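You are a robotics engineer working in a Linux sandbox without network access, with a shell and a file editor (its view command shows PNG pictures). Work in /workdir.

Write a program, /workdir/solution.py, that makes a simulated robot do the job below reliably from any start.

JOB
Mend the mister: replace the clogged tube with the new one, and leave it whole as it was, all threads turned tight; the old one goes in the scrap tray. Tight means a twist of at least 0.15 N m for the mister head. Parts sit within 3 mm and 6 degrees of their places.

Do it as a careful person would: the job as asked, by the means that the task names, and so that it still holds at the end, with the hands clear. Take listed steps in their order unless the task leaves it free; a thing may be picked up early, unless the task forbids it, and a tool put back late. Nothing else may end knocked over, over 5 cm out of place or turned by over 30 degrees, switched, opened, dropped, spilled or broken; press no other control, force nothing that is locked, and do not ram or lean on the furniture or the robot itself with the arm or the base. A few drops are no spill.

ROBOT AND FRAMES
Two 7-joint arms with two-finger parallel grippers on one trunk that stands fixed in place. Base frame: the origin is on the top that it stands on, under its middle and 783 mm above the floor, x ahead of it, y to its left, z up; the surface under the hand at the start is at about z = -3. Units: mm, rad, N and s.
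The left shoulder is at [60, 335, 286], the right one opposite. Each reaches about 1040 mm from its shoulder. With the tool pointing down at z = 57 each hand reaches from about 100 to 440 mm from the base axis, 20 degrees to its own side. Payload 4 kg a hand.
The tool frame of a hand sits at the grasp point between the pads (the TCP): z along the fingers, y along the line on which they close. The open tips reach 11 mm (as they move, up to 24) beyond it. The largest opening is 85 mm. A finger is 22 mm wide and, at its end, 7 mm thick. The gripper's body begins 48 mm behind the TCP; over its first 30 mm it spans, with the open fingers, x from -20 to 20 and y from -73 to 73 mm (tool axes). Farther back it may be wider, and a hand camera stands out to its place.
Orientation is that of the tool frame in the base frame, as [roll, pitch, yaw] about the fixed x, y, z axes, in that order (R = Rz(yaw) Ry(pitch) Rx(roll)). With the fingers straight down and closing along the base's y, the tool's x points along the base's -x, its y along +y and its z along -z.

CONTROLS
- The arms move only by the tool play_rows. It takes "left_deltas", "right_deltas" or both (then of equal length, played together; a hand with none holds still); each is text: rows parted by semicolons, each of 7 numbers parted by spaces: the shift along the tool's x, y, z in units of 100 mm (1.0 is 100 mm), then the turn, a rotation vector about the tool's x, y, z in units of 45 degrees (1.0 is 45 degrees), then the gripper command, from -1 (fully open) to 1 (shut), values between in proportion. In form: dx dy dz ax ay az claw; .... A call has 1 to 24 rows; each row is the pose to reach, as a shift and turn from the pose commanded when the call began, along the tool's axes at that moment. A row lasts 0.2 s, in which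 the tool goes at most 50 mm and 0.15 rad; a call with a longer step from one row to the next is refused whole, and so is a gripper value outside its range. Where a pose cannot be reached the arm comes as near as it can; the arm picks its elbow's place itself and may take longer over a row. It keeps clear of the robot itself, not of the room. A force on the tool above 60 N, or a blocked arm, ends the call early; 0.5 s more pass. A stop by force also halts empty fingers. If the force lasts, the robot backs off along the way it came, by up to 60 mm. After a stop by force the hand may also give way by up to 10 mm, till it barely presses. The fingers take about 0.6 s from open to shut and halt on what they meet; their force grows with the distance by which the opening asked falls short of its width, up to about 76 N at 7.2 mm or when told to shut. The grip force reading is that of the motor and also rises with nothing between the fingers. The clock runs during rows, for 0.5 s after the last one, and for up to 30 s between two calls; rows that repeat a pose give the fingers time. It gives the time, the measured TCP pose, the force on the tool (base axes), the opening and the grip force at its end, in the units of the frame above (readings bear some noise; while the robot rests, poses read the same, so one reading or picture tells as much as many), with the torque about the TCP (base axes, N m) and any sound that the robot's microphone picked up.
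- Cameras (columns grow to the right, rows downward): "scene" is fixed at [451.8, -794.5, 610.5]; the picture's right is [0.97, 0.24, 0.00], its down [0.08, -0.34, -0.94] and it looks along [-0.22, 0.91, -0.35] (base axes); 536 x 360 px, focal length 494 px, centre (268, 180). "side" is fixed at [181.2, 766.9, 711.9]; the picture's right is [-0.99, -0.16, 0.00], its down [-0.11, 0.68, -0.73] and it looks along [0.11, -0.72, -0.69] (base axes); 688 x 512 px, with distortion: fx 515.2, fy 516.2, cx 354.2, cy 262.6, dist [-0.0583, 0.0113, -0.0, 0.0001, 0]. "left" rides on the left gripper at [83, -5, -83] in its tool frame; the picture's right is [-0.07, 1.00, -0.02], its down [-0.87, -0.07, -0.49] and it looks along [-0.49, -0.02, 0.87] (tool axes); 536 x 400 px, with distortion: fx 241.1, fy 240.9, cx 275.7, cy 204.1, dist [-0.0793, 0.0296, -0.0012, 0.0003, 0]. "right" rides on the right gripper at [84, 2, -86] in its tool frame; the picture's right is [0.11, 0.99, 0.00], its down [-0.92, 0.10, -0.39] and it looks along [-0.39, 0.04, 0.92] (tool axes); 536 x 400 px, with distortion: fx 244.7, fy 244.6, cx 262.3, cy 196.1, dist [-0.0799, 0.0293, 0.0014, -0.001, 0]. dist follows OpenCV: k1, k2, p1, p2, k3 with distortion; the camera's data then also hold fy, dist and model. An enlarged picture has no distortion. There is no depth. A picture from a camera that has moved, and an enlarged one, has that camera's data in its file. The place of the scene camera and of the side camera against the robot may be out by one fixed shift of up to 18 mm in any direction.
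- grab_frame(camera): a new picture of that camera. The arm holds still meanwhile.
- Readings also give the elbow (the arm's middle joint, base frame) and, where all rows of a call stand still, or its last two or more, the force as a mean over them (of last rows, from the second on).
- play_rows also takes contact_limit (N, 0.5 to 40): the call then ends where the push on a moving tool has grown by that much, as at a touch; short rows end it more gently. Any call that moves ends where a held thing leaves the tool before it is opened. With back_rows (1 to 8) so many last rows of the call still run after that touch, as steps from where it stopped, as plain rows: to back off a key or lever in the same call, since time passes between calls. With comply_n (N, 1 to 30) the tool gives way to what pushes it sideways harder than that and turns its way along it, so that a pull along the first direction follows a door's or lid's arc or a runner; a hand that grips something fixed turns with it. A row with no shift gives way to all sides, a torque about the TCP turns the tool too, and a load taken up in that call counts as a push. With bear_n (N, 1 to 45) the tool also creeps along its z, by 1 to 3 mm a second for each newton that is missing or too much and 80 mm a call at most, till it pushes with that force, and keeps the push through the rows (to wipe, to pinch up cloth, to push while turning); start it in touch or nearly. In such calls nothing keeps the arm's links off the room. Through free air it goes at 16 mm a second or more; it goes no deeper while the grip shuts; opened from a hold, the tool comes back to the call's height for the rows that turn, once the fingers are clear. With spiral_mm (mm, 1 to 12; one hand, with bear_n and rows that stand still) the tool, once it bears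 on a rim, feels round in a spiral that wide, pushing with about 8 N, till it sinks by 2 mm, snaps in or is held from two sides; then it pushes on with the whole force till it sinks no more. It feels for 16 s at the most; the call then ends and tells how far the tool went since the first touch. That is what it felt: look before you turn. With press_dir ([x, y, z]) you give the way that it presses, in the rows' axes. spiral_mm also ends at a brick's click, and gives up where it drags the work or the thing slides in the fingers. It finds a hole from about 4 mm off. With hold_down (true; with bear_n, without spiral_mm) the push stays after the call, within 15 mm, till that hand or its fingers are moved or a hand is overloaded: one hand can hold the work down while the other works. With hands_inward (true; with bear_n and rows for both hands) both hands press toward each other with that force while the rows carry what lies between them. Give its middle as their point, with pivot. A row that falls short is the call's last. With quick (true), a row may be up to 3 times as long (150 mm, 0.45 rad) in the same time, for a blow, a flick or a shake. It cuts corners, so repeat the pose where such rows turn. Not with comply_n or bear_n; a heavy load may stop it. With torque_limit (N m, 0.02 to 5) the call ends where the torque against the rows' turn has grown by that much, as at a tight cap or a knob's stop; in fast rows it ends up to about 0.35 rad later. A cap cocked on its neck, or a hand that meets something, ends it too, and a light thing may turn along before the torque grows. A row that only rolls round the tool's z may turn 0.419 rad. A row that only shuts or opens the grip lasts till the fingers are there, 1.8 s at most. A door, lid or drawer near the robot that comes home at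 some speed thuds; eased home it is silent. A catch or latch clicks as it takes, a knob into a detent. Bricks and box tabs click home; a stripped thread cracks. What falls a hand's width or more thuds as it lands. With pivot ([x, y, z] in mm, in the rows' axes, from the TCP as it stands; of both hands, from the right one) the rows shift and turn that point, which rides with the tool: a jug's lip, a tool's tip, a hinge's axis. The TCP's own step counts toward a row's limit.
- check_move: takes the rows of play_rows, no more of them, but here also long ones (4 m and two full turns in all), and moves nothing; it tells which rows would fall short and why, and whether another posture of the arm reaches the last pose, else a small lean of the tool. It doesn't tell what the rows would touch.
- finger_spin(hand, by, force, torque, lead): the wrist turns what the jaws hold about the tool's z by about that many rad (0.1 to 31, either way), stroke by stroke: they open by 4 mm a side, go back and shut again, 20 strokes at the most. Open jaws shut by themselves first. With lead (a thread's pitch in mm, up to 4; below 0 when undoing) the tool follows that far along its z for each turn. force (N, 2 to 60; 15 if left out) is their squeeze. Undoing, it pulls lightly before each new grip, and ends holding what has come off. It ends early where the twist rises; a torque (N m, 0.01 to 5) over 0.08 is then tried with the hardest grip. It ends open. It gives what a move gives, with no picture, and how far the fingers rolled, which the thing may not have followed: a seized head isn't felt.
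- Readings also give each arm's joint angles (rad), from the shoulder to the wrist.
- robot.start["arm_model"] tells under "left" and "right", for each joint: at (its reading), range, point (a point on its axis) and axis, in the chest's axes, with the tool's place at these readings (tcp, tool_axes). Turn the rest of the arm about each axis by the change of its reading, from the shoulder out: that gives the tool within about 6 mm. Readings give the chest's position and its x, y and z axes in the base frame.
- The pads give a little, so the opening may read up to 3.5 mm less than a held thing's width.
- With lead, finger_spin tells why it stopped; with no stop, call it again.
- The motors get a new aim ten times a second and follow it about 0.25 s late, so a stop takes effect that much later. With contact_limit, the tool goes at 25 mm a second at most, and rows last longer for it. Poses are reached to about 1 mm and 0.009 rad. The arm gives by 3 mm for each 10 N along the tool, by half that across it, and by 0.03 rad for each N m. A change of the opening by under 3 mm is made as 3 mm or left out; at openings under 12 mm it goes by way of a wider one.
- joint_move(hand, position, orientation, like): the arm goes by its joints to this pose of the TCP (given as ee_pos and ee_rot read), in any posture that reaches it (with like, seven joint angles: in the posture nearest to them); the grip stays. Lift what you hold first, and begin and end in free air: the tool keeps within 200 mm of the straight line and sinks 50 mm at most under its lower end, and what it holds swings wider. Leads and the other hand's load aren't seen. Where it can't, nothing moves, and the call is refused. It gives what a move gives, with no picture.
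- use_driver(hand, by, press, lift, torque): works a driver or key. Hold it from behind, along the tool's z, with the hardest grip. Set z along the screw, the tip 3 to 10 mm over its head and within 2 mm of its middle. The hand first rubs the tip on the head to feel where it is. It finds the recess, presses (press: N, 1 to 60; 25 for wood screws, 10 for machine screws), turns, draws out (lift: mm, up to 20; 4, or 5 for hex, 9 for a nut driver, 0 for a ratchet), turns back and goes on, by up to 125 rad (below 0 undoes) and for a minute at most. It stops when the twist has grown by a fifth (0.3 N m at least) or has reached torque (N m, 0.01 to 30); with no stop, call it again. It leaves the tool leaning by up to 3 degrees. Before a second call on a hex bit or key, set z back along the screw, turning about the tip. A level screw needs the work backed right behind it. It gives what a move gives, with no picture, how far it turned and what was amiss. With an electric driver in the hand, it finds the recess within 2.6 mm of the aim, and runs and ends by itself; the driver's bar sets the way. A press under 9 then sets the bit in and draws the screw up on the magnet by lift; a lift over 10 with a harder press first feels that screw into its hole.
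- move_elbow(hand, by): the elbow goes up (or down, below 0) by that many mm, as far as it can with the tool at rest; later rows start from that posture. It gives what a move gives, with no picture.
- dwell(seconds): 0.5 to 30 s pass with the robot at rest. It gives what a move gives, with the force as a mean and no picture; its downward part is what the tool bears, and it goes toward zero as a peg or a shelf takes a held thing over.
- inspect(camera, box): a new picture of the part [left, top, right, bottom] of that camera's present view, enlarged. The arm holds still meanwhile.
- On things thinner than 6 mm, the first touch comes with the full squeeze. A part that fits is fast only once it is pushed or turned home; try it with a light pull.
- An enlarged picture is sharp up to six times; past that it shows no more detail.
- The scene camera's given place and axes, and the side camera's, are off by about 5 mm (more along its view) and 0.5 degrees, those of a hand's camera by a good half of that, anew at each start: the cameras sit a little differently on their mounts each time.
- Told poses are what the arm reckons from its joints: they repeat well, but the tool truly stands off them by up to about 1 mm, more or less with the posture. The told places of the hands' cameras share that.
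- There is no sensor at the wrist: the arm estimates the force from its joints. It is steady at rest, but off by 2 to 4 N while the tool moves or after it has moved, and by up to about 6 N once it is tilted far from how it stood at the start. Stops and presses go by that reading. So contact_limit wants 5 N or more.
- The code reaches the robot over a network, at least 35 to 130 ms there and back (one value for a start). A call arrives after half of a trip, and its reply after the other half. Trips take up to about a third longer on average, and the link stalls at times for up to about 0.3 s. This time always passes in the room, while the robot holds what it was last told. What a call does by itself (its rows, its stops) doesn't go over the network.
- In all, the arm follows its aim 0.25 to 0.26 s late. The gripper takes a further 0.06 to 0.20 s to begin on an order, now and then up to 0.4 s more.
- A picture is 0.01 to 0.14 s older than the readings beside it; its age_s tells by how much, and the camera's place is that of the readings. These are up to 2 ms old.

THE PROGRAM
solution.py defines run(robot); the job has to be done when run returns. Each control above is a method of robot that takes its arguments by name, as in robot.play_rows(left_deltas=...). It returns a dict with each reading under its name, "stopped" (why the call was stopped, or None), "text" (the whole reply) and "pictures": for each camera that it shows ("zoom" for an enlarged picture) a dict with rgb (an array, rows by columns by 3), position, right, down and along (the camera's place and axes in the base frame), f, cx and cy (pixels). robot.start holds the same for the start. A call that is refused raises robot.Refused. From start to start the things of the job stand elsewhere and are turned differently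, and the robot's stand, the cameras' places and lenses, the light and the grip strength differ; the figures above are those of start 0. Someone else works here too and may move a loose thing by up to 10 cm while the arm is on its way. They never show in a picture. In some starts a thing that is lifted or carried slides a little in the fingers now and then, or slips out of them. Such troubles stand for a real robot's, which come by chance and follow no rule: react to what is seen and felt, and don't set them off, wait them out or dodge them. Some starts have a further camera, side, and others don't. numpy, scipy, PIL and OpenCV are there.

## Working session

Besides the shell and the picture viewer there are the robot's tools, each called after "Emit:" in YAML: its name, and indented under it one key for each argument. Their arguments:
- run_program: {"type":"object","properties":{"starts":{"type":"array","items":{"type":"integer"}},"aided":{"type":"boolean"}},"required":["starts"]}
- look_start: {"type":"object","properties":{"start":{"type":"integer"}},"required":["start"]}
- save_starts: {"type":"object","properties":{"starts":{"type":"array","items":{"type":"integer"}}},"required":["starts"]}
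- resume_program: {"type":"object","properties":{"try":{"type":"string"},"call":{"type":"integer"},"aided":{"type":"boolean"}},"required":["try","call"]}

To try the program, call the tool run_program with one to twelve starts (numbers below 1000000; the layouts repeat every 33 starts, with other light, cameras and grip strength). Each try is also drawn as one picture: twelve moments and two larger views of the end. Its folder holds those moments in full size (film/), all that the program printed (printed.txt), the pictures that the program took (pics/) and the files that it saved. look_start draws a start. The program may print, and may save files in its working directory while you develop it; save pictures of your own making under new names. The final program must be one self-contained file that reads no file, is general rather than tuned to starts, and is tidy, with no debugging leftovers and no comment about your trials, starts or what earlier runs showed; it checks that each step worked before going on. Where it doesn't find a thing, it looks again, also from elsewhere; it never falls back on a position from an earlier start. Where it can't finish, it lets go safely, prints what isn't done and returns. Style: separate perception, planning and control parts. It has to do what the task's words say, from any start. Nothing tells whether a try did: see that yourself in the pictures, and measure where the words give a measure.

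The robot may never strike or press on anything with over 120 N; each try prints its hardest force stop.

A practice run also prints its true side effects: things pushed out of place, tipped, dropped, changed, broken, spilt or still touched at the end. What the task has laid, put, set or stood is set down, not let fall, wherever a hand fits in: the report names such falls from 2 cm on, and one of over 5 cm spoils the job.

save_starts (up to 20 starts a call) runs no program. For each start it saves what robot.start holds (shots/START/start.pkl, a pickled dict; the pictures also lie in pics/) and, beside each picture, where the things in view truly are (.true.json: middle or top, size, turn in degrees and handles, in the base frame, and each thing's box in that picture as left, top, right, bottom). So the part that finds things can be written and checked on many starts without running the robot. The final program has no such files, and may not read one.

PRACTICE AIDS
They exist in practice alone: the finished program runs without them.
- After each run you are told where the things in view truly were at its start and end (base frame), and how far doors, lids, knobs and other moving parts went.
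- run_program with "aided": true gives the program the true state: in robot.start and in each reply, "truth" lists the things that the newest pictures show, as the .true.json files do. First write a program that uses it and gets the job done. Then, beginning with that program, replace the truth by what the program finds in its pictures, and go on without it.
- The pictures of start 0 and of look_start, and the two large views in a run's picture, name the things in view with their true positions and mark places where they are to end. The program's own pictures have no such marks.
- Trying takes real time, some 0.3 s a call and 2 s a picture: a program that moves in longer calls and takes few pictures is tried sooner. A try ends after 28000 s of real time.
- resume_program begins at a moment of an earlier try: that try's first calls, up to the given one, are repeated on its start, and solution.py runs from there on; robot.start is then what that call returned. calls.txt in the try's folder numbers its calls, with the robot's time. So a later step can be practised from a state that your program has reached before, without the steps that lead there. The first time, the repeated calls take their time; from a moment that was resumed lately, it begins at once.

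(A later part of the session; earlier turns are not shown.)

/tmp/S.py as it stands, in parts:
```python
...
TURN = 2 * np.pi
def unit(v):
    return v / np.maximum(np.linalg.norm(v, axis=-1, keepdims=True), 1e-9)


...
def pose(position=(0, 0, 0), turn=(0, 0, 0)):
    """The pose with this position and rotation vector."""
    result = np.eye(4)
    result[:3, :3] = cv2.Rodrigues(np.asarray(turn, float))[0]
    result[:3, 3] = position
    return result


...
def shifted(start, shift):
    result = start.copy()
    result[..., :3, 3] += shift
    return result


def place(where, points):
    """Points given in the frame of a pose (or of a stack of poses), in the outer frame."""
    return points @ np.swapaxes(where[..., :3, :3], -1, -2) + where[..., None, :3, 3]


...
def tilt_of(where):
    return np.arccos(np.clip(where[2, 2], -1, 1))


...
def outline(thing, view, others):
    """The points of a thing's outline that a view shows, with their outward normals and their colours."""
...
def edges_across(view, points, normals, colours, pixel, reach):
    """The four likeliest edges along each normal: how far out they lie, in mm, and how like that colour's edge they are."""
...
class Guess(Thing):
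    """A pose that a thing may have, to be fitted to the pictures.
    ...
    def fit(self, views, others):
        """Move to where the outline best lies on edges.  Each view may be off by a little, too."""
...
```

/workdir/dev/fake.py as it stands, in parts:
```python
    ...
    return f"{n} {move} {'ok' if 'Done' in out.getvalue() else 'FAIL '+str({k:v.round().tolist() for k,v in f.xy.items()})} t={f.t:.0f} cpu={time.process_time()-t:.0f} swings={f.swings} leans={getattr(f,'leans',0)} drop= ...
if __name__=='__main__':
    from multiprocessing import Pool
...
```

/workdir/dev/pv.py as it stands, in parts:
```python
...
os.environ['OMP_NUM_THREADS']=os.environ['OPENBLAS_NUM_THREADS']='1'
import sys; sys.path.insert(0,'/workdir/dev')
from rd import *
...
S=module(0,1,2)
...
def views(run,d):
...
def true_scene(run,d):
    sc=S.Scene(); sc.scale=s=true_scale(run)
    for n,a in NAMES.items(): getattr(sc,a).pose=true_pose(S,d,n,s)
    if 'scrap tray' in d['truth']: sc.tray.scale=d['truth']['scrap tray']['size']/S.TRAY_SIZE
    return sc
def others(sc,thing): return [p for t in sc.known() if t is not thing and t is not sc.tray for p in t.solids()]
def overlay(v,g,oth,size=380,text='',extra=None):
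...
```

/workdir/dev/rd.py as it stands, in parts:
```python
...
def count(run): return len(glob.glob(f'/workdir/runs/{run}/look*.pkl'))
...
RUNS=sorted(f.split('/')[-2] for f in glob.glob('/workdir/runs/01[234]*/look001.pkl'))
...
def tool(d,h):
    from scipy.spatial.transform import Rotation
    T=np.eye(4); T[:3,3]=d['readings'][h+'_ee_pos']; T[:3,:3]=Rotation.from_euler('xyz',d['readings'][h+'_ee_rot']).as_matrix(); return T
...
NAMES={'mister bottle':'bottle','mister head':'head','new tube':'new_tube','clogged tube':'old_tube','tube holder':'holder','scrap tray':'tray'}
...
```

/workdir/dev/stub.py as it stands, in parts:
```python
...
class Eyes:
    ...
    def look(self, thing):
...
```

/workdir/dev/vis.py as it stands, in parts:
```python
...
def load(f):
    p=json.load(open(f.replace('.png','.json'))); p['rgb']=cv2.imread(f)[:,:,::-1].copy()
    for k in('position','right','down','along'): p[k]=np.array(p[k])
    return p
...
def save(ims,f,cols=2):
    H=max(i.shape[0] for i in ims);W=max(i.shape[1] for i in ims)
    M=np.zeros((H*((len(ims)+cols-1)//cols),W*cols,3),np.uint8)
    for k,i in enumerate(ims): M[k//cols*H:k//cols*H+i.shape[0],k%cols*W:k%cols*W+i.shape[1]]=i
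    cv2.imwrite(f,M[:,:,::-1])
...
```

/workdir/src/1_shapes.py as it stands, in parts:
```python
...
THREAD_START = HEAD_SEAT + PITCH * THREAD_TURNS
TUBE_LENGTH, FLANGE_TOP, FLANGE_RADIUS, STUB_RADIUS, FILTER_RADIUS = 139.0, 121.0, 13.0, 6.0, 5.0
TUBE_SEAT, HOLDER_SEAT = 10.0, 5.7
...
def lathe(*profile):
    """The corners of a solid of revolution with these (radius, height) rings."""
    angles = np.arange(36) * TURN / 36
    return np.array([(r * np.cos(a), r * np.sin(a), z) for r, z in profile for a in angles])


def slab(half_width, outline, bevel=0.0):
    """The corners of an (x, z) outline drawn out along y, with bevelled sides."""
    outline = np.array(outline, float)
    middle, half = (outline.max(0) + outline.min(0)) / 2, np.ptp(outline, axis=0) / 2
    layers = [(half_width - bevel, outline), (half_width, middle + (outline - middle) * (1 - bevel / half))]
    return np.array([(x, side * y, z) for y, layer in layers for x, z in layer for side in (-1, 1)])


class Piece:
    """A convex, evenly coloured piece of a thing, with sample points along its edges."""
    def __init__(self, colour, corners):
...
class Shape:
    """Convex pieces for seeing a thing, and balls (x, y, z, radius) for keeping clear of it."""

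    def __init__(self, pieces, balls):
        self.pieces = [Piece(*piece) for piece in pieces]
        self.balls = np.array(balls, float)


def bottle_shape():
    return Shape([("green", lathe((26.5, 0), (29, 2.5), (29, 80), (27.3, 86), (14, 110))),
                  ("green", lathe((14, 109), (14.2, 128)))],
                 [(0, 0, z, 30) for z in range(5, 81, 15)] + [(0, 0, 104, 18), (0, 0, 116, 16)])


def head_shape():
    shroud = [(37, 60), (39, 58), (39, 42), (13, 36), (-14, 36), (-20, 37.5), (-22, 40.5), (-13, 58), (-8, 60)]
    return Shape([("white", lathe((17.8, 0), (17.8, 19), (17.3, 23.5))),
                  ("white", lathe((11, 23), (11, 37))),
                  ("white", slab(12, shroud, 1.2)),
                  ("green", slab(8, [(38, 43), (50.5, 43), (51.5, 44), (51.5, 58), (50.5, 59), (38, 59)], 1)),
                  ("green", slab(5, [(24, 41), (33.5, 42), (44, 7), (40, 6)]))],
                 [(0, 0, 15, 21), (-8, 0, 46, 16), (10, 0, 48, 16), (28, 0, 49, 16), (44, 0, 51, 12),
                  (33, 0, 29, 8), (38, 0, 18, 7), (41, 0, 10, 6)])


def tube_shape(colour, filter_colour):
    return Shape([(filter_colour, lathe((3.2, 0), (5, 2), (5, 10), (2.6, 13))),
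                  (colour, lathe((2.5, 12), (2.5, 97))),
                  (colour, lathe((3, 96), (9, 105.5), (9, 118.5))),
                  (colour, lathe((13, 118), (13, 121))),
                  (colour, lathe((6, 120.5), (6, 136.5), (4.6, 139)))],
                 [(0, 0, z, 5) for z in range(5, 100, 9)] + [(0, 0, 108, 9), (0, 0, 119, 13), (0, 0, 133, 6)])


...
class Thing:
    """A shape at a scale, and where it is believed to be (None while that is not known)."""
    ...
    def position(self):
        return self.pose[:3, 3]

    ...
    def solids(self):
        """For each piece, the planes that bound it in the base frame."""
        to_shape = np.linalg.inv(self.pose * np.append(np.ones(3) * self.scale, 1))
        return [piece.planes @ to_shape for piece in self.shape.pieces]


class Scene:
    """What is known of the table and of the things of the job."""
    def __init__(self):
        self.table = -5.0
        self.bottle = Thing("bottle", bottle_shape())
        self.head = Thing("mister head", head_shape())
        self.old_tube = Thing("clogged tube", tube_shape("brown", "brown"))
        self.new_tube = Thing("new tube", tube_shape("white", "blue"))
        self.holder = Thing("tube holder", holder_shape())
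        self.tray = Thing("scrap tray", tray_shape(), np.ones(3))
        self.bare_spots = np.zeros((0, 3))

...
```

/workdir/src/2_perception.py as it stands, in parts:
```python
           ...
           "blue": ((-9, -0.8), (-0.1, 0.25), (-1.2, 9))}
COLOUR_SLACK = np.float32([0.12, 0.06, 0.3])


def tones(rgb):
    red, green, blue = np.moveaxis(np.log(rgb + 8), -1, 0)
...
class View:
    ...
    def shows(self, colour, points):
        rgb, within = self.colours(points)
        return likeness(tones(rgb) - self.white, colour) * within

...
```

View /tmp/a.png

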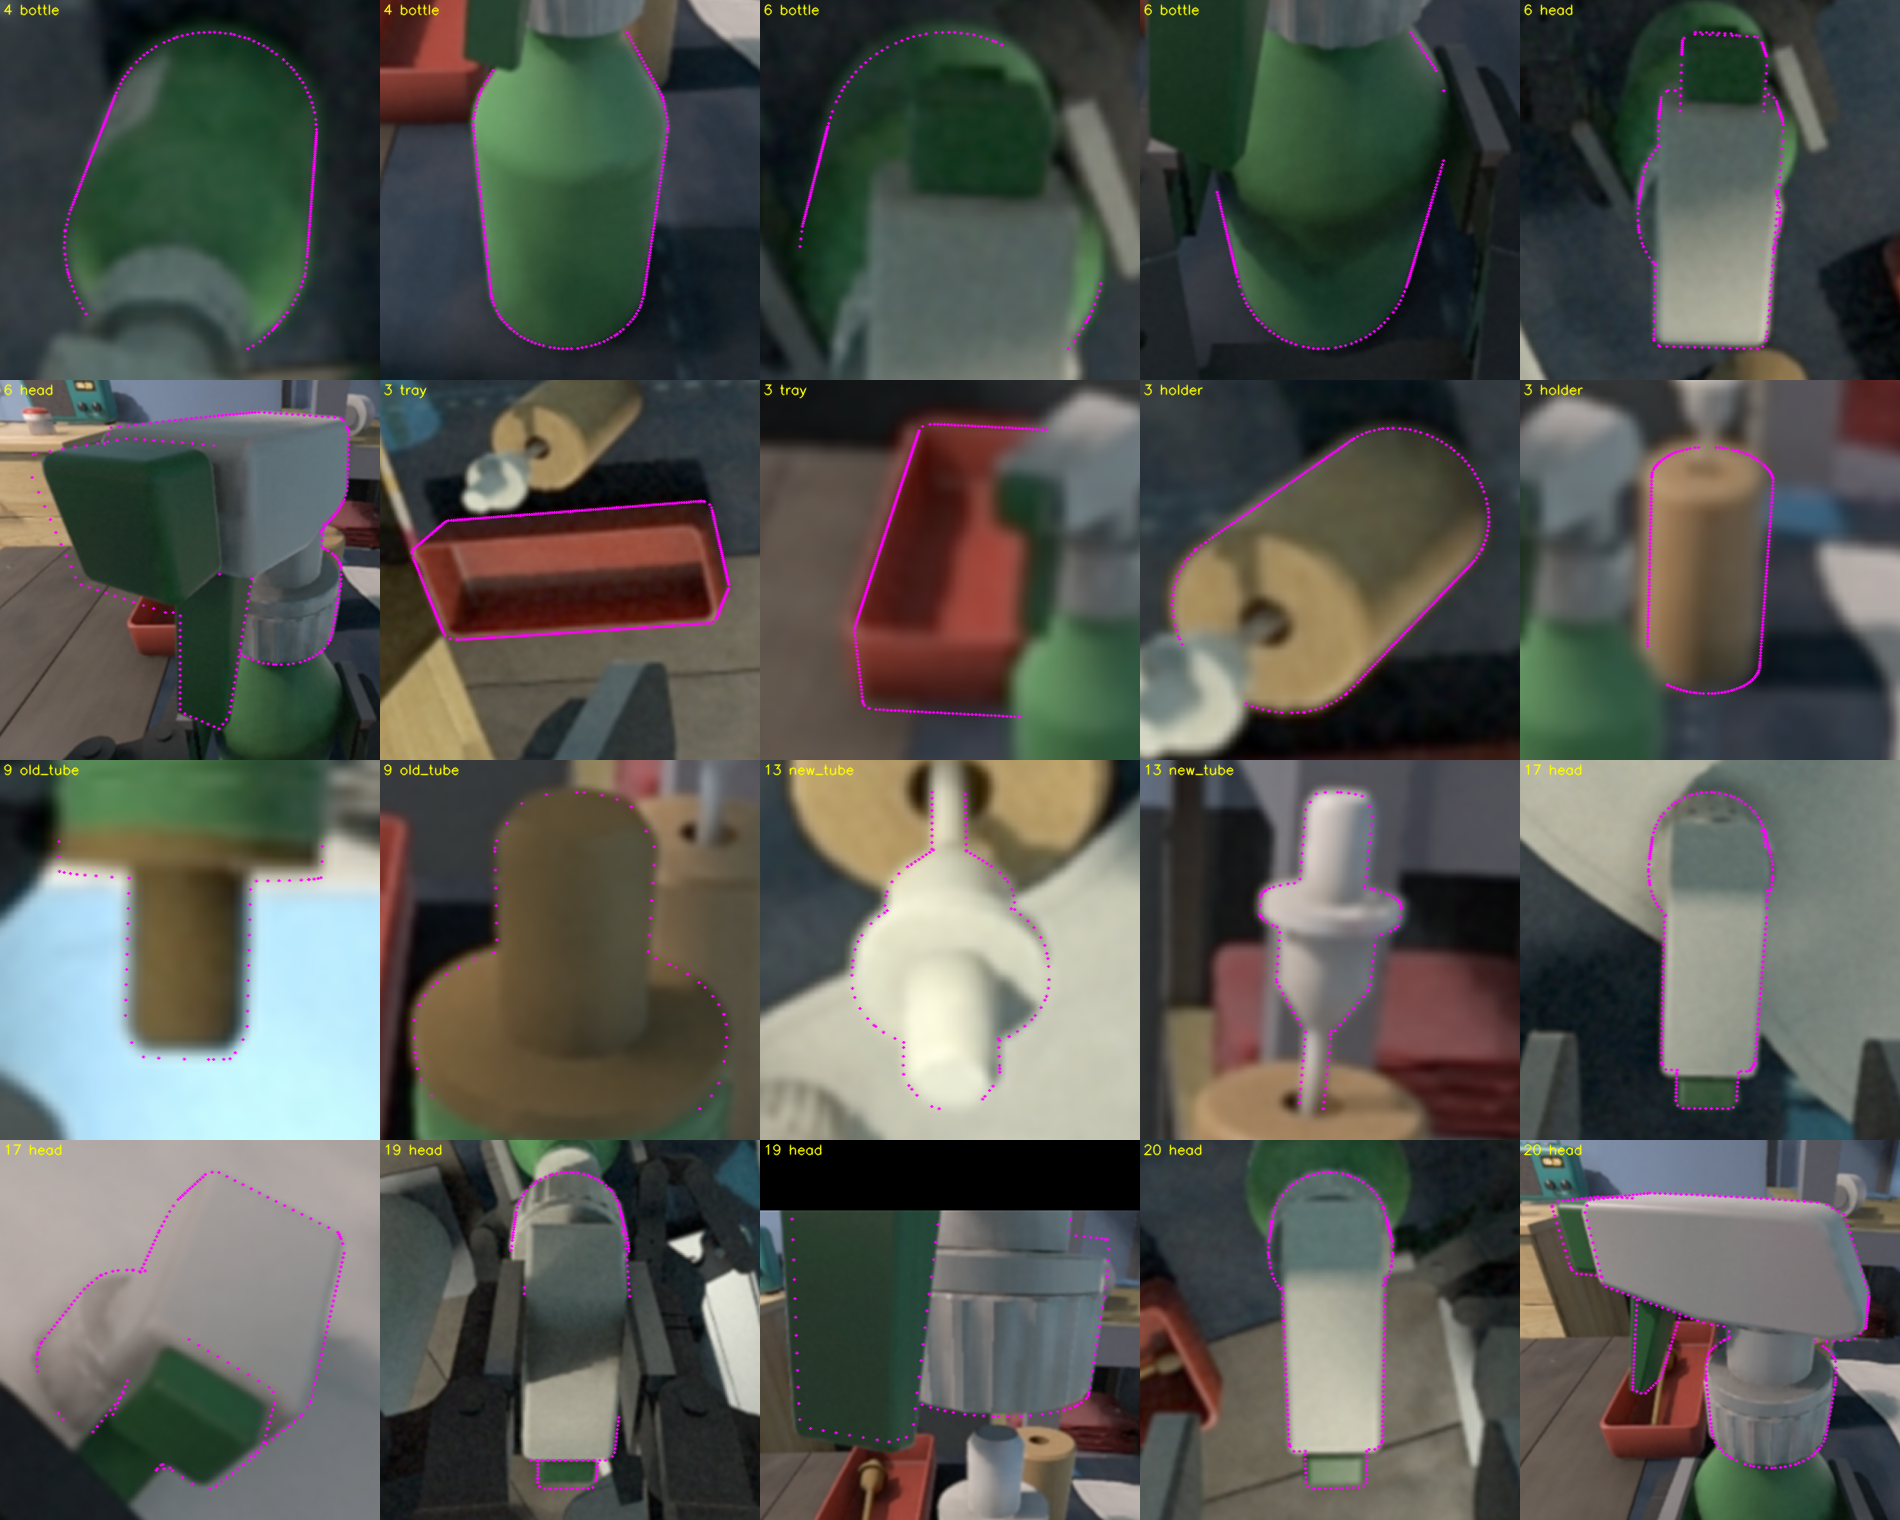

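```bash
cd /workdir && cat > /tmp/t2.py <<'EOF'
import sys; sys.path.insert(0,'/workdir/dev')
from pv import *
from multiprocessing import Pool
def one(run):
    res=[];err=[]
    for n in range(1,count(run)+1):
        d=look(run,n); V=views(run,d); sc=true_scene(run,d)
        for name,a in NAMES.items():
            th=getattr(sc,a)
            if th.pose is None or (th.name!=d['thing'] and a not in('bottle',) and n>1): continue
            held=d['held']==th.name; oth=others(sc,th); tl=3 if held or d['truth'][name]['tilt']>0 else .3
            g=S.Guess(th,th.pose,(2,2,2,tl,tl,2*(a in('head','tray') or tl>1),0.001),S.pose(d['truth'][name]['centre'])).fit(V,oth)
            if g.seen<60: continue
            c=np.array(d['truth'][name]['centre'],float)
            err.append((run,n,a,held,d['holding'],g.pivot[:3,3]-c,g.support,g.seen,(g.pivot[:3,3]-c)@V[0].tool[:3,:3],(g.pivot[:3,3]-c)@V[1].tool[:3,:3]))
            for k,v in enumerate(V):
              for j,pc in enumerate(th.shape.pieces):
                pc.colour0=pc.colour
              P,N,C=S.outline(g,v,oth)
              if len(P)<5: continue
              N=S.unit(N); px=(P-v.eye)@v.axes[2]/v.focal[0]; sh=g.state[len(g.doubt)+3*k:][:3]*(0.3+0.005*np.linalg.norm(P.mean(0)-v.tool[:3,3]))
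              pl,st=S.edges_across(v,P+sh,N,C,px,2.5+px); b=(st*np.exp(-(pl/2.5)**2)).argmax(1); i=np.arange(len(P)); ok=(st[i,b]>.4)&(px<1.1)
              L=(P-g.position)@g.pose[:3,:3]/g.scale; pi=np.array([S.cdist(L,pc.points).min(1) for pc in th.shape.pieces]).argmin(0)
              res.append((a,np.column_stack([pi,L,N@g.pose[:3,:3],pl[i,b],px])[ok]))
    return res,err
if __name__=='__main__':
    with Pool(2) as p: R=p.map(one,[r for r in RUNS if r not in('012_start3','013_start3')],1)
    pickle.dump(R,open('/tmp/res.pkl','wb'))
EOF
cat > /tmp/t3.py <<'EOF'
import sys; sys.path.insert(0,'/workdir/dev')
from pv import *
R=pickle.load(open('/tmp/res.pkl','rb')); res=[x for r in R for x in r[0]]; err=[x for r in R for x in r[1]]
for a in NAMES.values():
  for held in(False,True):
    E=[e for e in err if e[2]==a and e[3]==held and e[1]>1] or [e for e in err if e[2]==a and e[3]==held]
    if E: print(a,held,len(E),'med',np.median([e[5] for e in E],0),'mad',1.48*np.median(abs(np.array([e[5] for e in E])-np.median([e[5] for e in E],0)),0),'L',np.median([e[8] for e in E],0),'R',np.median([e[9] for e in E],0),'sup',np.percentile([100*e[6] for e in E],[0,10,50]))
ims=[]
for names,lat,k in((['bottle'],1,6.5),(['new_tube','old_tube'],1,6),(['holder'],1,6),(['head'],0,11)):
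    A=np.vstack([x for a,x in res if a in names]); im=np.full((900,300 if lat else 950,3),255,np.uint8); sc=S.Scene(); th=getattr(sc,names[0])
    P=lambda x,z:(int(((x+(5 if lat else 28))*k)*16),int((870-z*k)*16))
    for j,pc in enumerate(th.shape.pieces):
        B=A[A[:,0]==j]; isl=lat or j<2
        if isl: x=np.hypot(B[:,1],B[:,2]); nx=np.hypot(B[:,4],B[:,5]); C=np.column_stack([pc.corners[:,0],pc.corners[:,2]])
        else:
            side=abs(B[:,5])>.9; print(names[0],j,'side res %.2f'%np.median(B[side,7])); B=B[abs(B[:,5])<.45]; x=B[:,1]; nx=B[:,4]; C=pc.corners[:,[0,2]]
        cv2.polylines(im,[np.array([P(*q) for q in C[S.ConvexHull(C).vertices]])],True,(0,0,255),1,cv2.LINE_AA,4)
        key=np.round(np.column_stack([x/2,B[:,3]/2,np.arctan2(B[:,6],nx)/.5]))
        for u in np.unique(key,axis=0):
            m=(key==u).all(1)
            if m.sum()<8: continue
            r=np.median(B[m,7]); n=S.unit(np.array([nx[m].mean(),B[m,6].mean()])); q=np.array([x[m].mean(),B[m,3].mean()])+r*n; t=np.array([-n[1],n[0]])
            cv2.line(im,P(*(q-t)),P(*(q+t)),(255,0,0),1,cv2.LINE_AA,4)
    for z in range(0,140,10): cv2.putText(im,str(z),(0,P(0,z)[1]//16),0,.4,(0,0,0))
    ims.append(im)
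cv2.imwrite('/tmp/a.png',np.hstack(ims)[...,::-1])
EOF
time python /tmp/t2.py 2>&1 | tail -5; python /tmp/t3.py 2>&1 | tail -20
```

```text
bottle False 268 med [-0.1  0.  -1.2] mad [0.5 0.6 0.9] L [0.  0.  1.1] R [-1.1 -0.1  0.2] sup [43.  57.8 65.9]
head False 49 med [-0.2 -0.4  0.4] mad [0.4 0.4 0.6] L [ 0.2 -0.  -0.4] R [ 0.4 -0.1 -0.5] sup [41.3 52.6 64.1]
head True 43 med [-0.3 -0.6  0.5] mad [0.7 0.5 0.6] L [ 0.1 -0.1 -0.5] R [ 0.4 -0.5 -0.7] sup [43.4 52.4 59.6]
new_tube False 28 med [-0.1 -0.2  0.4] mad [0.5 0.7 0.7] L [ 0.1 -0.1 -0.5] R [ 0.4 -0.1 -0.3] sup [55.8 61.2 79.7]
new_tube True 18 med [ 0.  -0.3  0.6] mad [0.6 0.5 0.7] L [-0.4 -0.1 -0.6] R [ 0.3  0.1 -0.5] sup [50.1 50.7 59. ]
old_tube False 51 med [-0.2 -0.1  0.2] mad [0.5 0.4 0.7] L [ 0.1 -0.2 -0.2] R [ 0.3 -0.1 -0.2] sup [ 3.4  6.8 68.7]
old_tube True 15 med [-0.  -0.   0.1] mad [0.6 0.5 0.5] L [ 0.1  0.  -0.1] R [ 0.1 -0.  -0.3] sup [51.9 57.9 69.1]
holder False 15 med [-0.3  0.   0.3] mad [0.4 0.3 0.4] L [-0.3 -0.  -0.3] R [ 0.3 -0.3 -0.1] sup [52.2 63.3 77.8]
tray False 16 med [-0.4  0.5 -0.1] mad [1.  0.7 0.5] L [ 0.1 -0.4  0.4] R [ 0.2 -0.5  0.4] sup [65.5 70.4 75.7]
head 2 side res -0.09
head 3 side res -0.19
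head 4 side res 0.37
real	1m43.708s
user	2m53.439s
sys	0m3.367s
```

View /tmp/a.png

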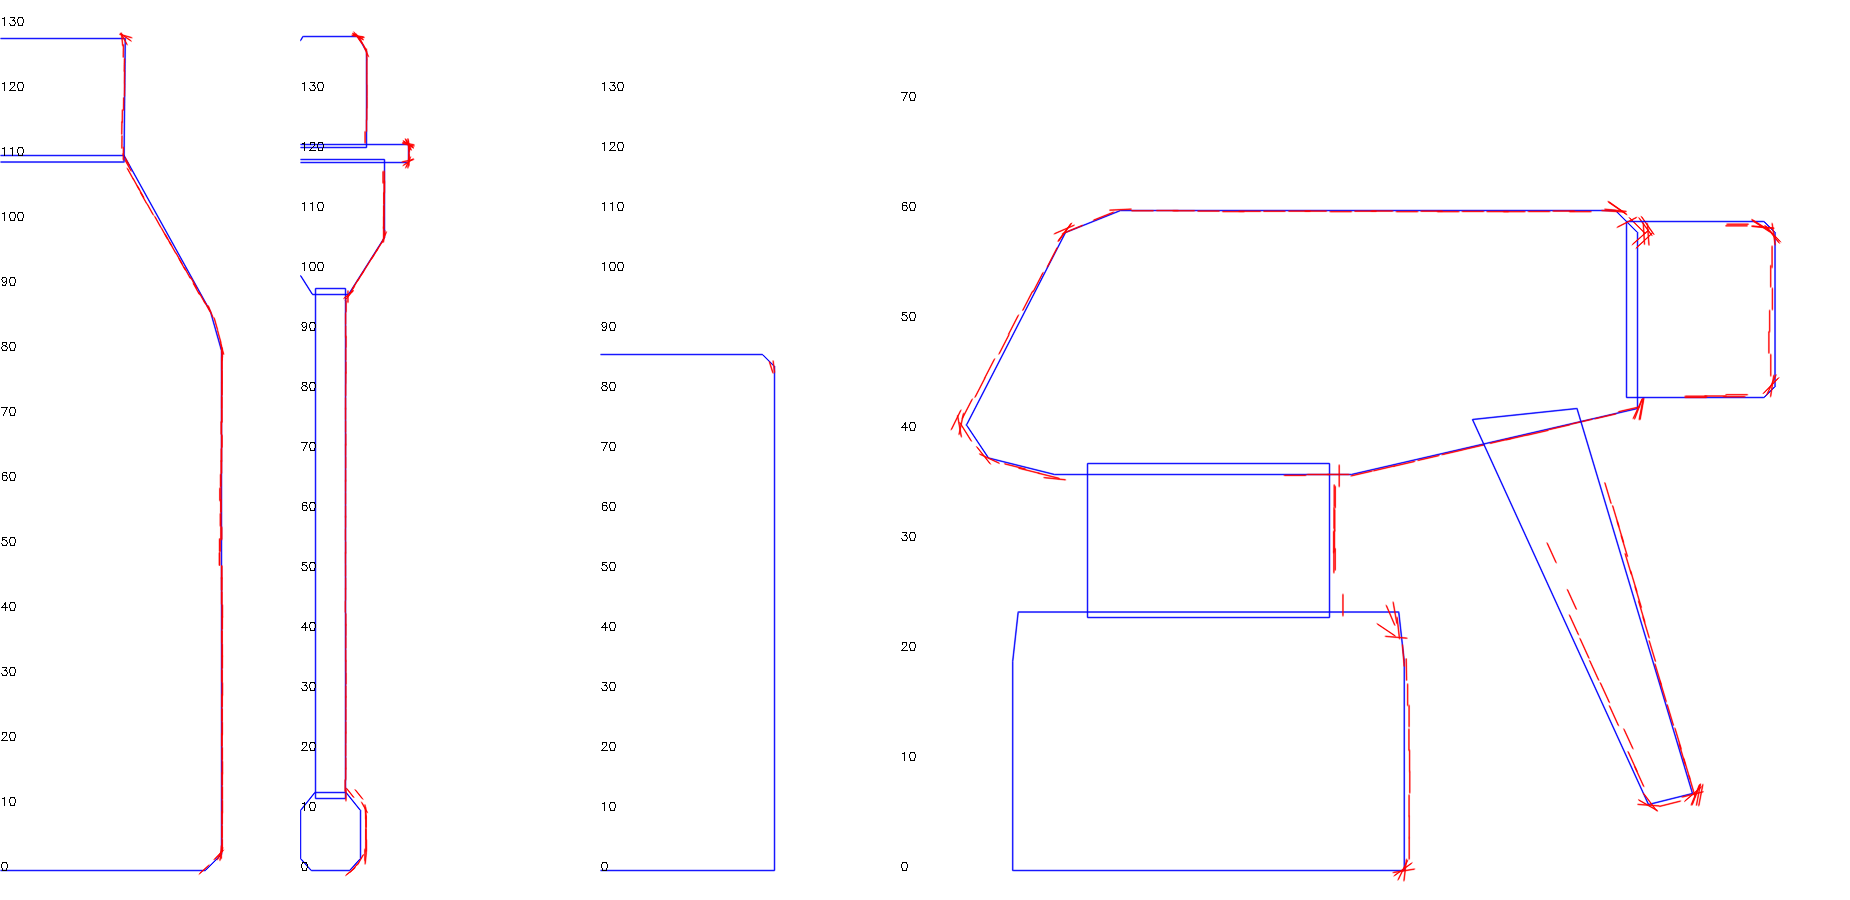

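```bash
cd /workdir && python - <<'EOF'
f='src/1_shapes.py'; s=open(f).read()
s=s.replace("139.0, 121.0, 13.0, 6.0, 5.0","139.0, 121.0, 13.0, 6.0, 6.0")
s=s.replace("lathe((3.2, 0), (5, 2), (5, 10), (2.6, 13))","lathe((3.6, 0), (6, 2.5), (6, 11), (3.5, 13.5))")
s=s.replace("[(0, 0, z, 5) for z in range(5, 100, 9)]","[(0, 0, z, 6) for z in range(6, 100, 9)]")
s=s.replace("lathe((17.8, 0), (17.8, 19), (17.3, 23.5))","lathe((18.2, 0), (18.2, 17), (17.3, 21.5))").replace("lathe((11, 23), (11, 37))","lathe((11.5, 21), (11.5, 37))")
s=s.replace("[(37, 60), (39, 58), (39, 42), (13, 36), (-14, 36), (-20, 37.5), (-22, 40.5), (-13, 58), (-8, 60)]","[(37.5, 60), (39.7, 58), (39.5, 42), (13, 36), (-14, 36), (-20, 37.3), (-22.6, 40.5), (-13, 58), (-8, 60)]")
s=s.replace("slab(8, [(38, 43), (50.5, 43), (51.5, 44), (51.5, 58), (50.5, 59), (38, 59)], 1)","slab(7.8, [(38, 43.2), (50.2, 43.2), (51.2, 44.2), (51.2, 57.7), (50.2, 58.7), (38, 58.7)], 1)")
s=s.replace("slab(5, [(24, 41), (33.5, 42), (44, 7), (40, 6)])","slab(5.4, [(25.7, 41), (34, 42), (44.2, 7), (40.2, 5.7)])")
open(f,'w').write(s)
s=open('/tmp/t2.py').read().replace("S.Guess(th,th.pose,(2,2,2,","S.Guess(th,S.shifted(th.pose,(0,0,.3*(a=='bottle'))),(2,2,2 if a!='bottle' else .01,")
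open('/tmp/t2.py','w').write(s)
EOF
cat >> /tmp/t3.py <<'EOF'
A=np.vstack([x for a,x in res if a=='bottle']); key=np.column_stack([np.round(A[:,3]/3)*3,np.round(np.degrees(np.arcsin(A[:,6]))/20)*20])
print('; '.join('z%d n%d %.2f'%(*u,np.median(A[(key==u).all(1),7])) for u in np.unique(key,axis=0) if (key==u).all(1).sum()>40 and not 10<u[0]<72))
EOF
python /tmp/t2.py 2>&1 | tail -5; python /tmp/t3.py 2>&1 | tail -20
```

```text
bottle False 268 med [-0.1 -0.2 -0. ] mad [0.5 0.5 0. ] L [ 0. -0.  0.] R [-0.  -0.  -0.2] sup [40.9 53.4 63.1]
head False 49 med [-0.1 -0.2  0.4] mad [0.5 0.6 0.6] L [-0.1  0.  -0.4] R [ 0.3 -0.1 -0.3] sup [44.  56.6 70.3]
head True 43 med [-0.5 -0.4  0.4] mad [0.5 0.6 0.5] L [-0.2 -0.2 -0.4] R [ 0.3 -0.5 -0.4] sup [45.4 54.9 61.3]
new_tube False 28 med [-0.1 -0.2  0.4] mad [0.5 0.7 0.7] L [ 0.1 -0.1 -0.5] R [ 0.4 -0.1 -0.3] sup [55.8 61.2 79.7]
new_tube True 18 med [-0.1  0.   0.9] mad [0.4 0.5 0.7] L [-0.  -0.2 -0.8] R [ 0.8 -0.  -0.4] sup [59.2 60.7 66.5]
old_tube False 51 med [-0.2 -0.1  0.2] mad [0.5 0.4 0.7] L [ 0.1 -0.2 -0.2] R [ 0.3 -0.1 -0.2] sup [ 3.4  7.  68.5]
old_tube True 15 med [-0.  -0.   0.1] mad [0.6 0.3 0.4] L [-0.   0.1 -0.1] R [ 0.   0.  -0.2] sup [57.8 58.9 72.6]
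holder False 15 med [-0.3  0.   0.3] mad [0.4 0.3 0.4] L [-0.3 -0.  -0.3] R [ 0.3 -0.3 -0.1] sup [52.2 63.3 77.8]
tray False 16 med [-0.4  0.5 -0.1] mad [1.  0.7 0.5] L [ 0.1 -0.4  0.4] R [ 0.2 -0.5  0.4] sup [66.1 70.4 75.7]
head 2 side res -0.09
head 3 side res -0.00
head 4 side res 0.21
z0 n-40 -0.05; z3 n-40 -0.06; z3 n-20 -0.06; z3 n0 0.01; z6 n0 0.05; z9 n0 0.06; z72 n0 0.02; z75 n0 0.02; z78 n0 0.02; z81 n0 0.02; z81 n20 0.08; z84 n20 0.06; z87 n20 -0.21; z90 n20 -0.55; z93 n20 -0.62; z96 n20 -0.71; z99 n20 -0.81; z102 n20 -0.89; z105 n20 -0.86; z108 n20 -0.57; z111 n0 -0.38; z114 n0 -0.43; z117 n0 -0.26; z120 n0 -0.10; z123 n0 -0.11; z126 n0 -0.40; z129 n0 -0.61; z129 n20 -0.46; z129 n40 -0.24; z129 n60 0.04; z129 n80 0.33
```

```bash
cd /workdir && python - <<'EOF'
f='src/1_shapes.py'; s=open(f).read()
s=s.replace("lathe((26.5, 0), (29, 2.5), (29, 80), (27.3, 86), (14, 110))","lathe((26.5, 0), (29, 2.5), (29, 80), (27.6, 84.8), (13.6, 108.6))").replace("lathe((14, 109), (14.2, 128))","lathe((13.6, 108), (13.9, 126), (12.8, 128))")
s=s.replace('''    def __init__(self, pieces, balls):
        self.pieces = [Piece(*piece) for piece in pieces]
        self.balls = np.array(balls, float)
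''','''    def __init__(self, pieces, balls, mark=0, lying=()):
        self.pieces = [Piece(*piece) for piece in pieces]
        self.balls, self.mark = np.array(balls, float), self.pieces[mark]
        self.corners = np.vstack([piece.corners for piece in self.pieces])
        self.lying = [pose(turn=turn) for turn in lying]
''').replace('''    """Convex pieces for seeing a thing, and balls (x, y, z, radius) for keeping clear of it."""
''','''    """Convex pieces for seeing a thing, and balls (x, y, z, radius) for keeping clear of it.

    `mark` is the piece that is easiest to spot; `lying` are the turns with which the thing may lie after a fall.
    """
''')
s=s.replace("(38, 0, 18, 7), (41, 0, 10, 6)])","(38, 0, 18, 7), (41, 0, 10, 6)],\n                 mark=3, lying=np.outer(np.radians([98, -98, 180]), X))")
s=s.replace("(0, 0, 119, 13), (0, 0, 133, 6)])","(0, 0, 119, 13), (0, 0, 133, 6)],\n                 mark=2, lying=[np.radians(86.6) * Y])")
open(f,'w').write(s)
EOF
cat >> src/2_perception.py <<'EOF'


def colour_scores(thing, poses, views):
    """For each pose, how well the views show each piece's colour within it, and not around it."""
    scores = np.zeros(len(poses))
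    for view in views:
        inner, outer = ([view.shows(piece.colour, place(poses, (piece.middle + spokes(piece)) * thing.scale)).mean(1)
                         for piece in thing.shape.pieces]
                        for spokes in (lambda piece: 0.6 * piece.spokes, lambda piece: 1.4 * piece.spokes + 12 * unit(piece.spokes)))
        scores += np.sqrt(np.maximum(np.array(inner) - 0.6 * np.array(outer), 0) + 0.02).mean(0)
    return scores


def likeliest(thing, poses, views, count):
    """So many of the poses that best match the colours seen, and that differ from each other."""
    scores, chosen = colour_scores(thing, poses, views), []
    balls = place(poses, thing.shape.balls[:, :3])
    for _ in range(count):
        best = scores.argmax()
        if scores[best] > 0:
            chosen.append(poses[best])
        scores[np.linalg.norm(balls - balls[best], axis=-1).max(1) < 22] = 0
    return chosen


def resting_poses(thing, turn, table, views):
    """Poses all over the table, turned like this and then any way round, at which the thing's mark shows its colour."""
    rest = shifted(turn, Z * (table - place(turn, thing.shape.corners * thing.scale)[:, 2].min()))
    round_about = tilt_of(turn) == 0 and not thing.shape.balls[:, :2].any()
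    rests = np.array([pose(turn=Z * yaw) @ rest for yaw in np.linspace(0, TURN, 1 if round_about else 48, endpoint=False)])
    marks = place(rests, thing.shape.mark.middle[None] * thing.scale)[:, 0]
    spots = TABLE_GRID + Z * marks[0, 2]
    shown = np.float32(sum(view.shows(thing.shape.mark.colour, spots) for view in views))
    size = np.ptp(thing.shape.mark.corners, axis=0).min() / GRID_STEP
    salience = cv2.GaussianBlur(shown, (0, 0), size / 4) - 0.7 * cv2.GaussianBlur(shown, (0, 0), 1.5 * size)
    spots = spots.reshape(-1, 3)[np.argsort(-salience, axis=None)[:3000 if round_about else 400]]
    return np.concatenate([shifted(rests, spot - marks) for spot in spots])
EOF
python - <<'EOF'
f='/workdir/src/2_perception.py'; s=open(f).read()
s=s.replace('''COLOUR_SLACK = np.float32([0.12, 0.06, 0.3])
''','''COLOUR_SLACK = np.float32([0.12, 0.06, 0.3])
GRID_STEP = 4.0
TABLE_GRID = np.stack(np.meshgrid(np.arange(20, 660, GRID_STEP), np.arange(-260, 800, GRID_STEP), 0), -1)[:, :, 0]
''')
open(f,'w').write(s)
EOF
cat > /tmp/t4.py <<'EOF'
import sys,time; sys.path.insert(0,'/workdir/dev')
from pv import *
from multiprocessing import Pool
def one(run):
    out=[]
    for n in range(1,count(run)+1):
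        d=look(run,n); V=views(run,d); sc=true_scene(run,d); table=look(run,1)['truth']['mister bottle']['foot_top_z'][0]
        for name,a in NAMES.items():
            th=getattr(sc,a)
            if th.pose is None or d['held']==th.name or (a=='bottle' and d['holding']): continue
            if th.name!=d['thing'] and n>1 and (n+len(a))%4: continue
            oth=others(sc,th); t=time.time(); G=[]
            if n==1 and a in('bottle','holder','tray'): oth=[p for x in(sc.bottle,sc.head) for p in x.solids()]*(a!='bottle')
            for turn in [np.eye(4)]*('tube' not in a)+th.shape.lying:
                tl=6*(S.tilt_of(turn)>0)
                for P in S.likeliest(th,S.resting_poses(th,turn,table,V),V,3):
                    G.append(S.Guess(th,P,(7,7,2,tl,tl,8*(a not in('bottle','holder')),.04 if a in('tray','bottle') else .001),S.pose(th.balls(P)[:,:3].mean(0))).fit(V,oth))
            for g in G:
                e=np.linalg.norm(g.balls(g.pose)-th.balls(th.pose),axis=1).max() if a=='head' else np.linalg.norm((g.balls(g.pose)-th.balls(th.pose)).mean(0))
                out.append((run,n,a,th.name==d['thing'] or n==1,th.position[2]<table+3 or S.tilt_of(th.pose)>1,e,g.support,g.seen,time.time()-t,g.pose))
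    return out
if __name__=='__main__':
    with Pool(2) as p: R=sum(p.map(one,[r for r in RUNS if r not in('012_start3','013_start3')],1),[])
    pickle.dump(R,open('/tmp/srch.pkl','wb'))
EOF
cat > /tmp/t5.py <<'EOF'
import pickle,numpy as np,collections
R=pickle.load(open('/tmp/srch.pkl','rb'))
for a in dict.fromkeys(r[2] for r in R):
    G=collections.defaultdict(list)
    for r in R:
        if r[2]==a: G[r[:2]].append(r)
    tgt={k:v for k,v in G.items() if v[0][3] and v[0][4]}
    best=sorted((max([(r[6],r[7]) for r in v if r[5]<12] or [(0,0)]),k) for k,v in tgt.items())
    F=sorted([(r[6],r[7],r[0][9:],r[1],r[5]) for r in R if r[2]==a and r[5]>25 and r[7]>0],key=lambda x:-(x[0]-.3)*x[1]**.5)
    print(a,len(tgt),'time %.1f'%np.mean([v[0][8] for v in G.values()]))
    print('   worst true:',' '.join('%.2f/%d(%s:%d)'%(*b,k[0][9:],k[1]) for b,k in best[:7]))
    print('   best false:',' '.join('%.2f/%d(%s:%d e%d)'%f for f in F[:8]))
EOF
time python /tmp/t4.py 2>&1 | tail -5; python /tmp/t5.py
```

```text
bottle 30 time 0.4
   worst true: 0.00/0(16:1) 0.00/0(16:2) 0.47/346(7:1) 0.50/379(14:1) 0.51/327(12:1) 0.52/337(10:1) 0.53/312(1:1)
   best false: 0.39/240(14:1 e39) 0.27/375(16:2 e25) 0.25/326(4:1 e35) 0.25/315(22:1 e32) 0.24/316(22:2 e33) 0.23/316(22:1 e33) 0.23/350(11:1 e37) 0.22/356(4:2 e32)
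head 13 time 3.8
   worst true: 0.00/0(1:14) 0.00/0(7:15) 0.00/0(8:15) 0.00/0(12:15) 0.00/0(16:15) 0.00/0(3:15) 0.00/0(5:15)
   best false: 0.48/149(5:15 e170) 0.47/155(12:18 e169) 0.46/161(14:4 e126) 0.65/29(9:17 e158) 0.52/64(12:12 e176) 0.48/92(14:15 e155) 0.48/76(11:1 e165) 0.41/161(5:4 e164)
new_tube 0 time 1.0
   worst true: 
   best false: 0.40/380(11:1 e231) 0.39/411(11:11 e155) 0.38/428(1:1 e338) 0.38/435(14:4 e183) 0.37/434(8:1 e253) 0.37/434(8:1 e253) 0.37/389(0:1 e277) 0.37/420(12:1 e371)
holder 15 time 0.3
   worst true: 0.00/0(9:1) 0.48/251(1:1) 0.57/252(12:1) 0.58/271(2:1) 0.63/250(5:1) 0.65/257(11:1) 0.69/275(7:1)
   best false: 0.39/68(8:6 e132) 0.35/242(16:18 e39) 0.33/360(4:10 e303) 0.33/247(7:2 e446) 0.32/227(14:2 e539) 0.31/239(11:2 e26) 0.31/141(14:6 e389) 0.30/384(4:10 e286)
tray 30 time 0.7
   worst true: 0.00/0(0:1) 0.00/0(2:1) 0.00/0(2:8) 0.00/0(1:1) 0.00/0(1:8) 0.00/0(10:1) 0.00/0(7:1)
   best false: 0.58/658(16:24 e32) 0.59/566(16:12 e28) 0.57/662(16:4 e32) 0.59/563(16:12 e29) 0.57/663(16:4 e33) 0.59/558(8:8 e37) 0.58/543(8:8 e46) 0.55/662(14:8 e42)
old_tube 21 time 1.0
   worst true: 0.00/0(1:10) 0.00/0(4:10) 0.00/0(7:10) 0.00/0(14:10) 0.00/0(16:10) 0.00/0(5:10) 0.61/540(2:13)
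   best false: 0.56/420(22:16 e27) 0.82/22(2:6 e262) 0.68/27(2:6 e249) 0.91/9(7:16 e140) 0.49/71(8:12 e126) 0.87/7(7:20 e140) 0.91/5(7:20 e128) 0.81/7(14:12 e197)
real	6m8.656s
user	11m52.064s
sys	0m12.515s
```

```bash
cd /workdir && cat > /tmp/t6.py <<'EOF'
import sys,time; sys.path.insert(0,'/workdir/dev')
from pv import *
R=pickle.load(open('/tmp/srch.pkl','rb')); ims=[]
for spec in sys.argv[1:]:
    st,n,a=spec.split(':'); n=int(n); L=[r for r in R if r[0][9:]==st and r[1]==n and r[2]==a]; r=max(L,key=lambda r:(r[6]-.3)*r[7]**.5); run=r[0]
    d=look(run,n); V=views(run,d); sc=true_scene(run,d); th=getattr(sc,a); g=S.Thing('',th.shape,th.scale,r[9])
    ims+=[overlay(v,x,others(sc,th),300,f'{spec} '+t) for x,t in((th,'true'),(g,'e%d %.2f/%d'%r[5:8])) for v in V]
save(ims,'/tmp/a.png',4 if len(ims)<17 else 8)
EOF
python /tmp/t6.py 16:1:bottle 1:14:head 7:15:head 12:15:head 5:15:head 9:1:holder 1:10:old_tube 11:1:new_tube
```

```text
(no output)
```

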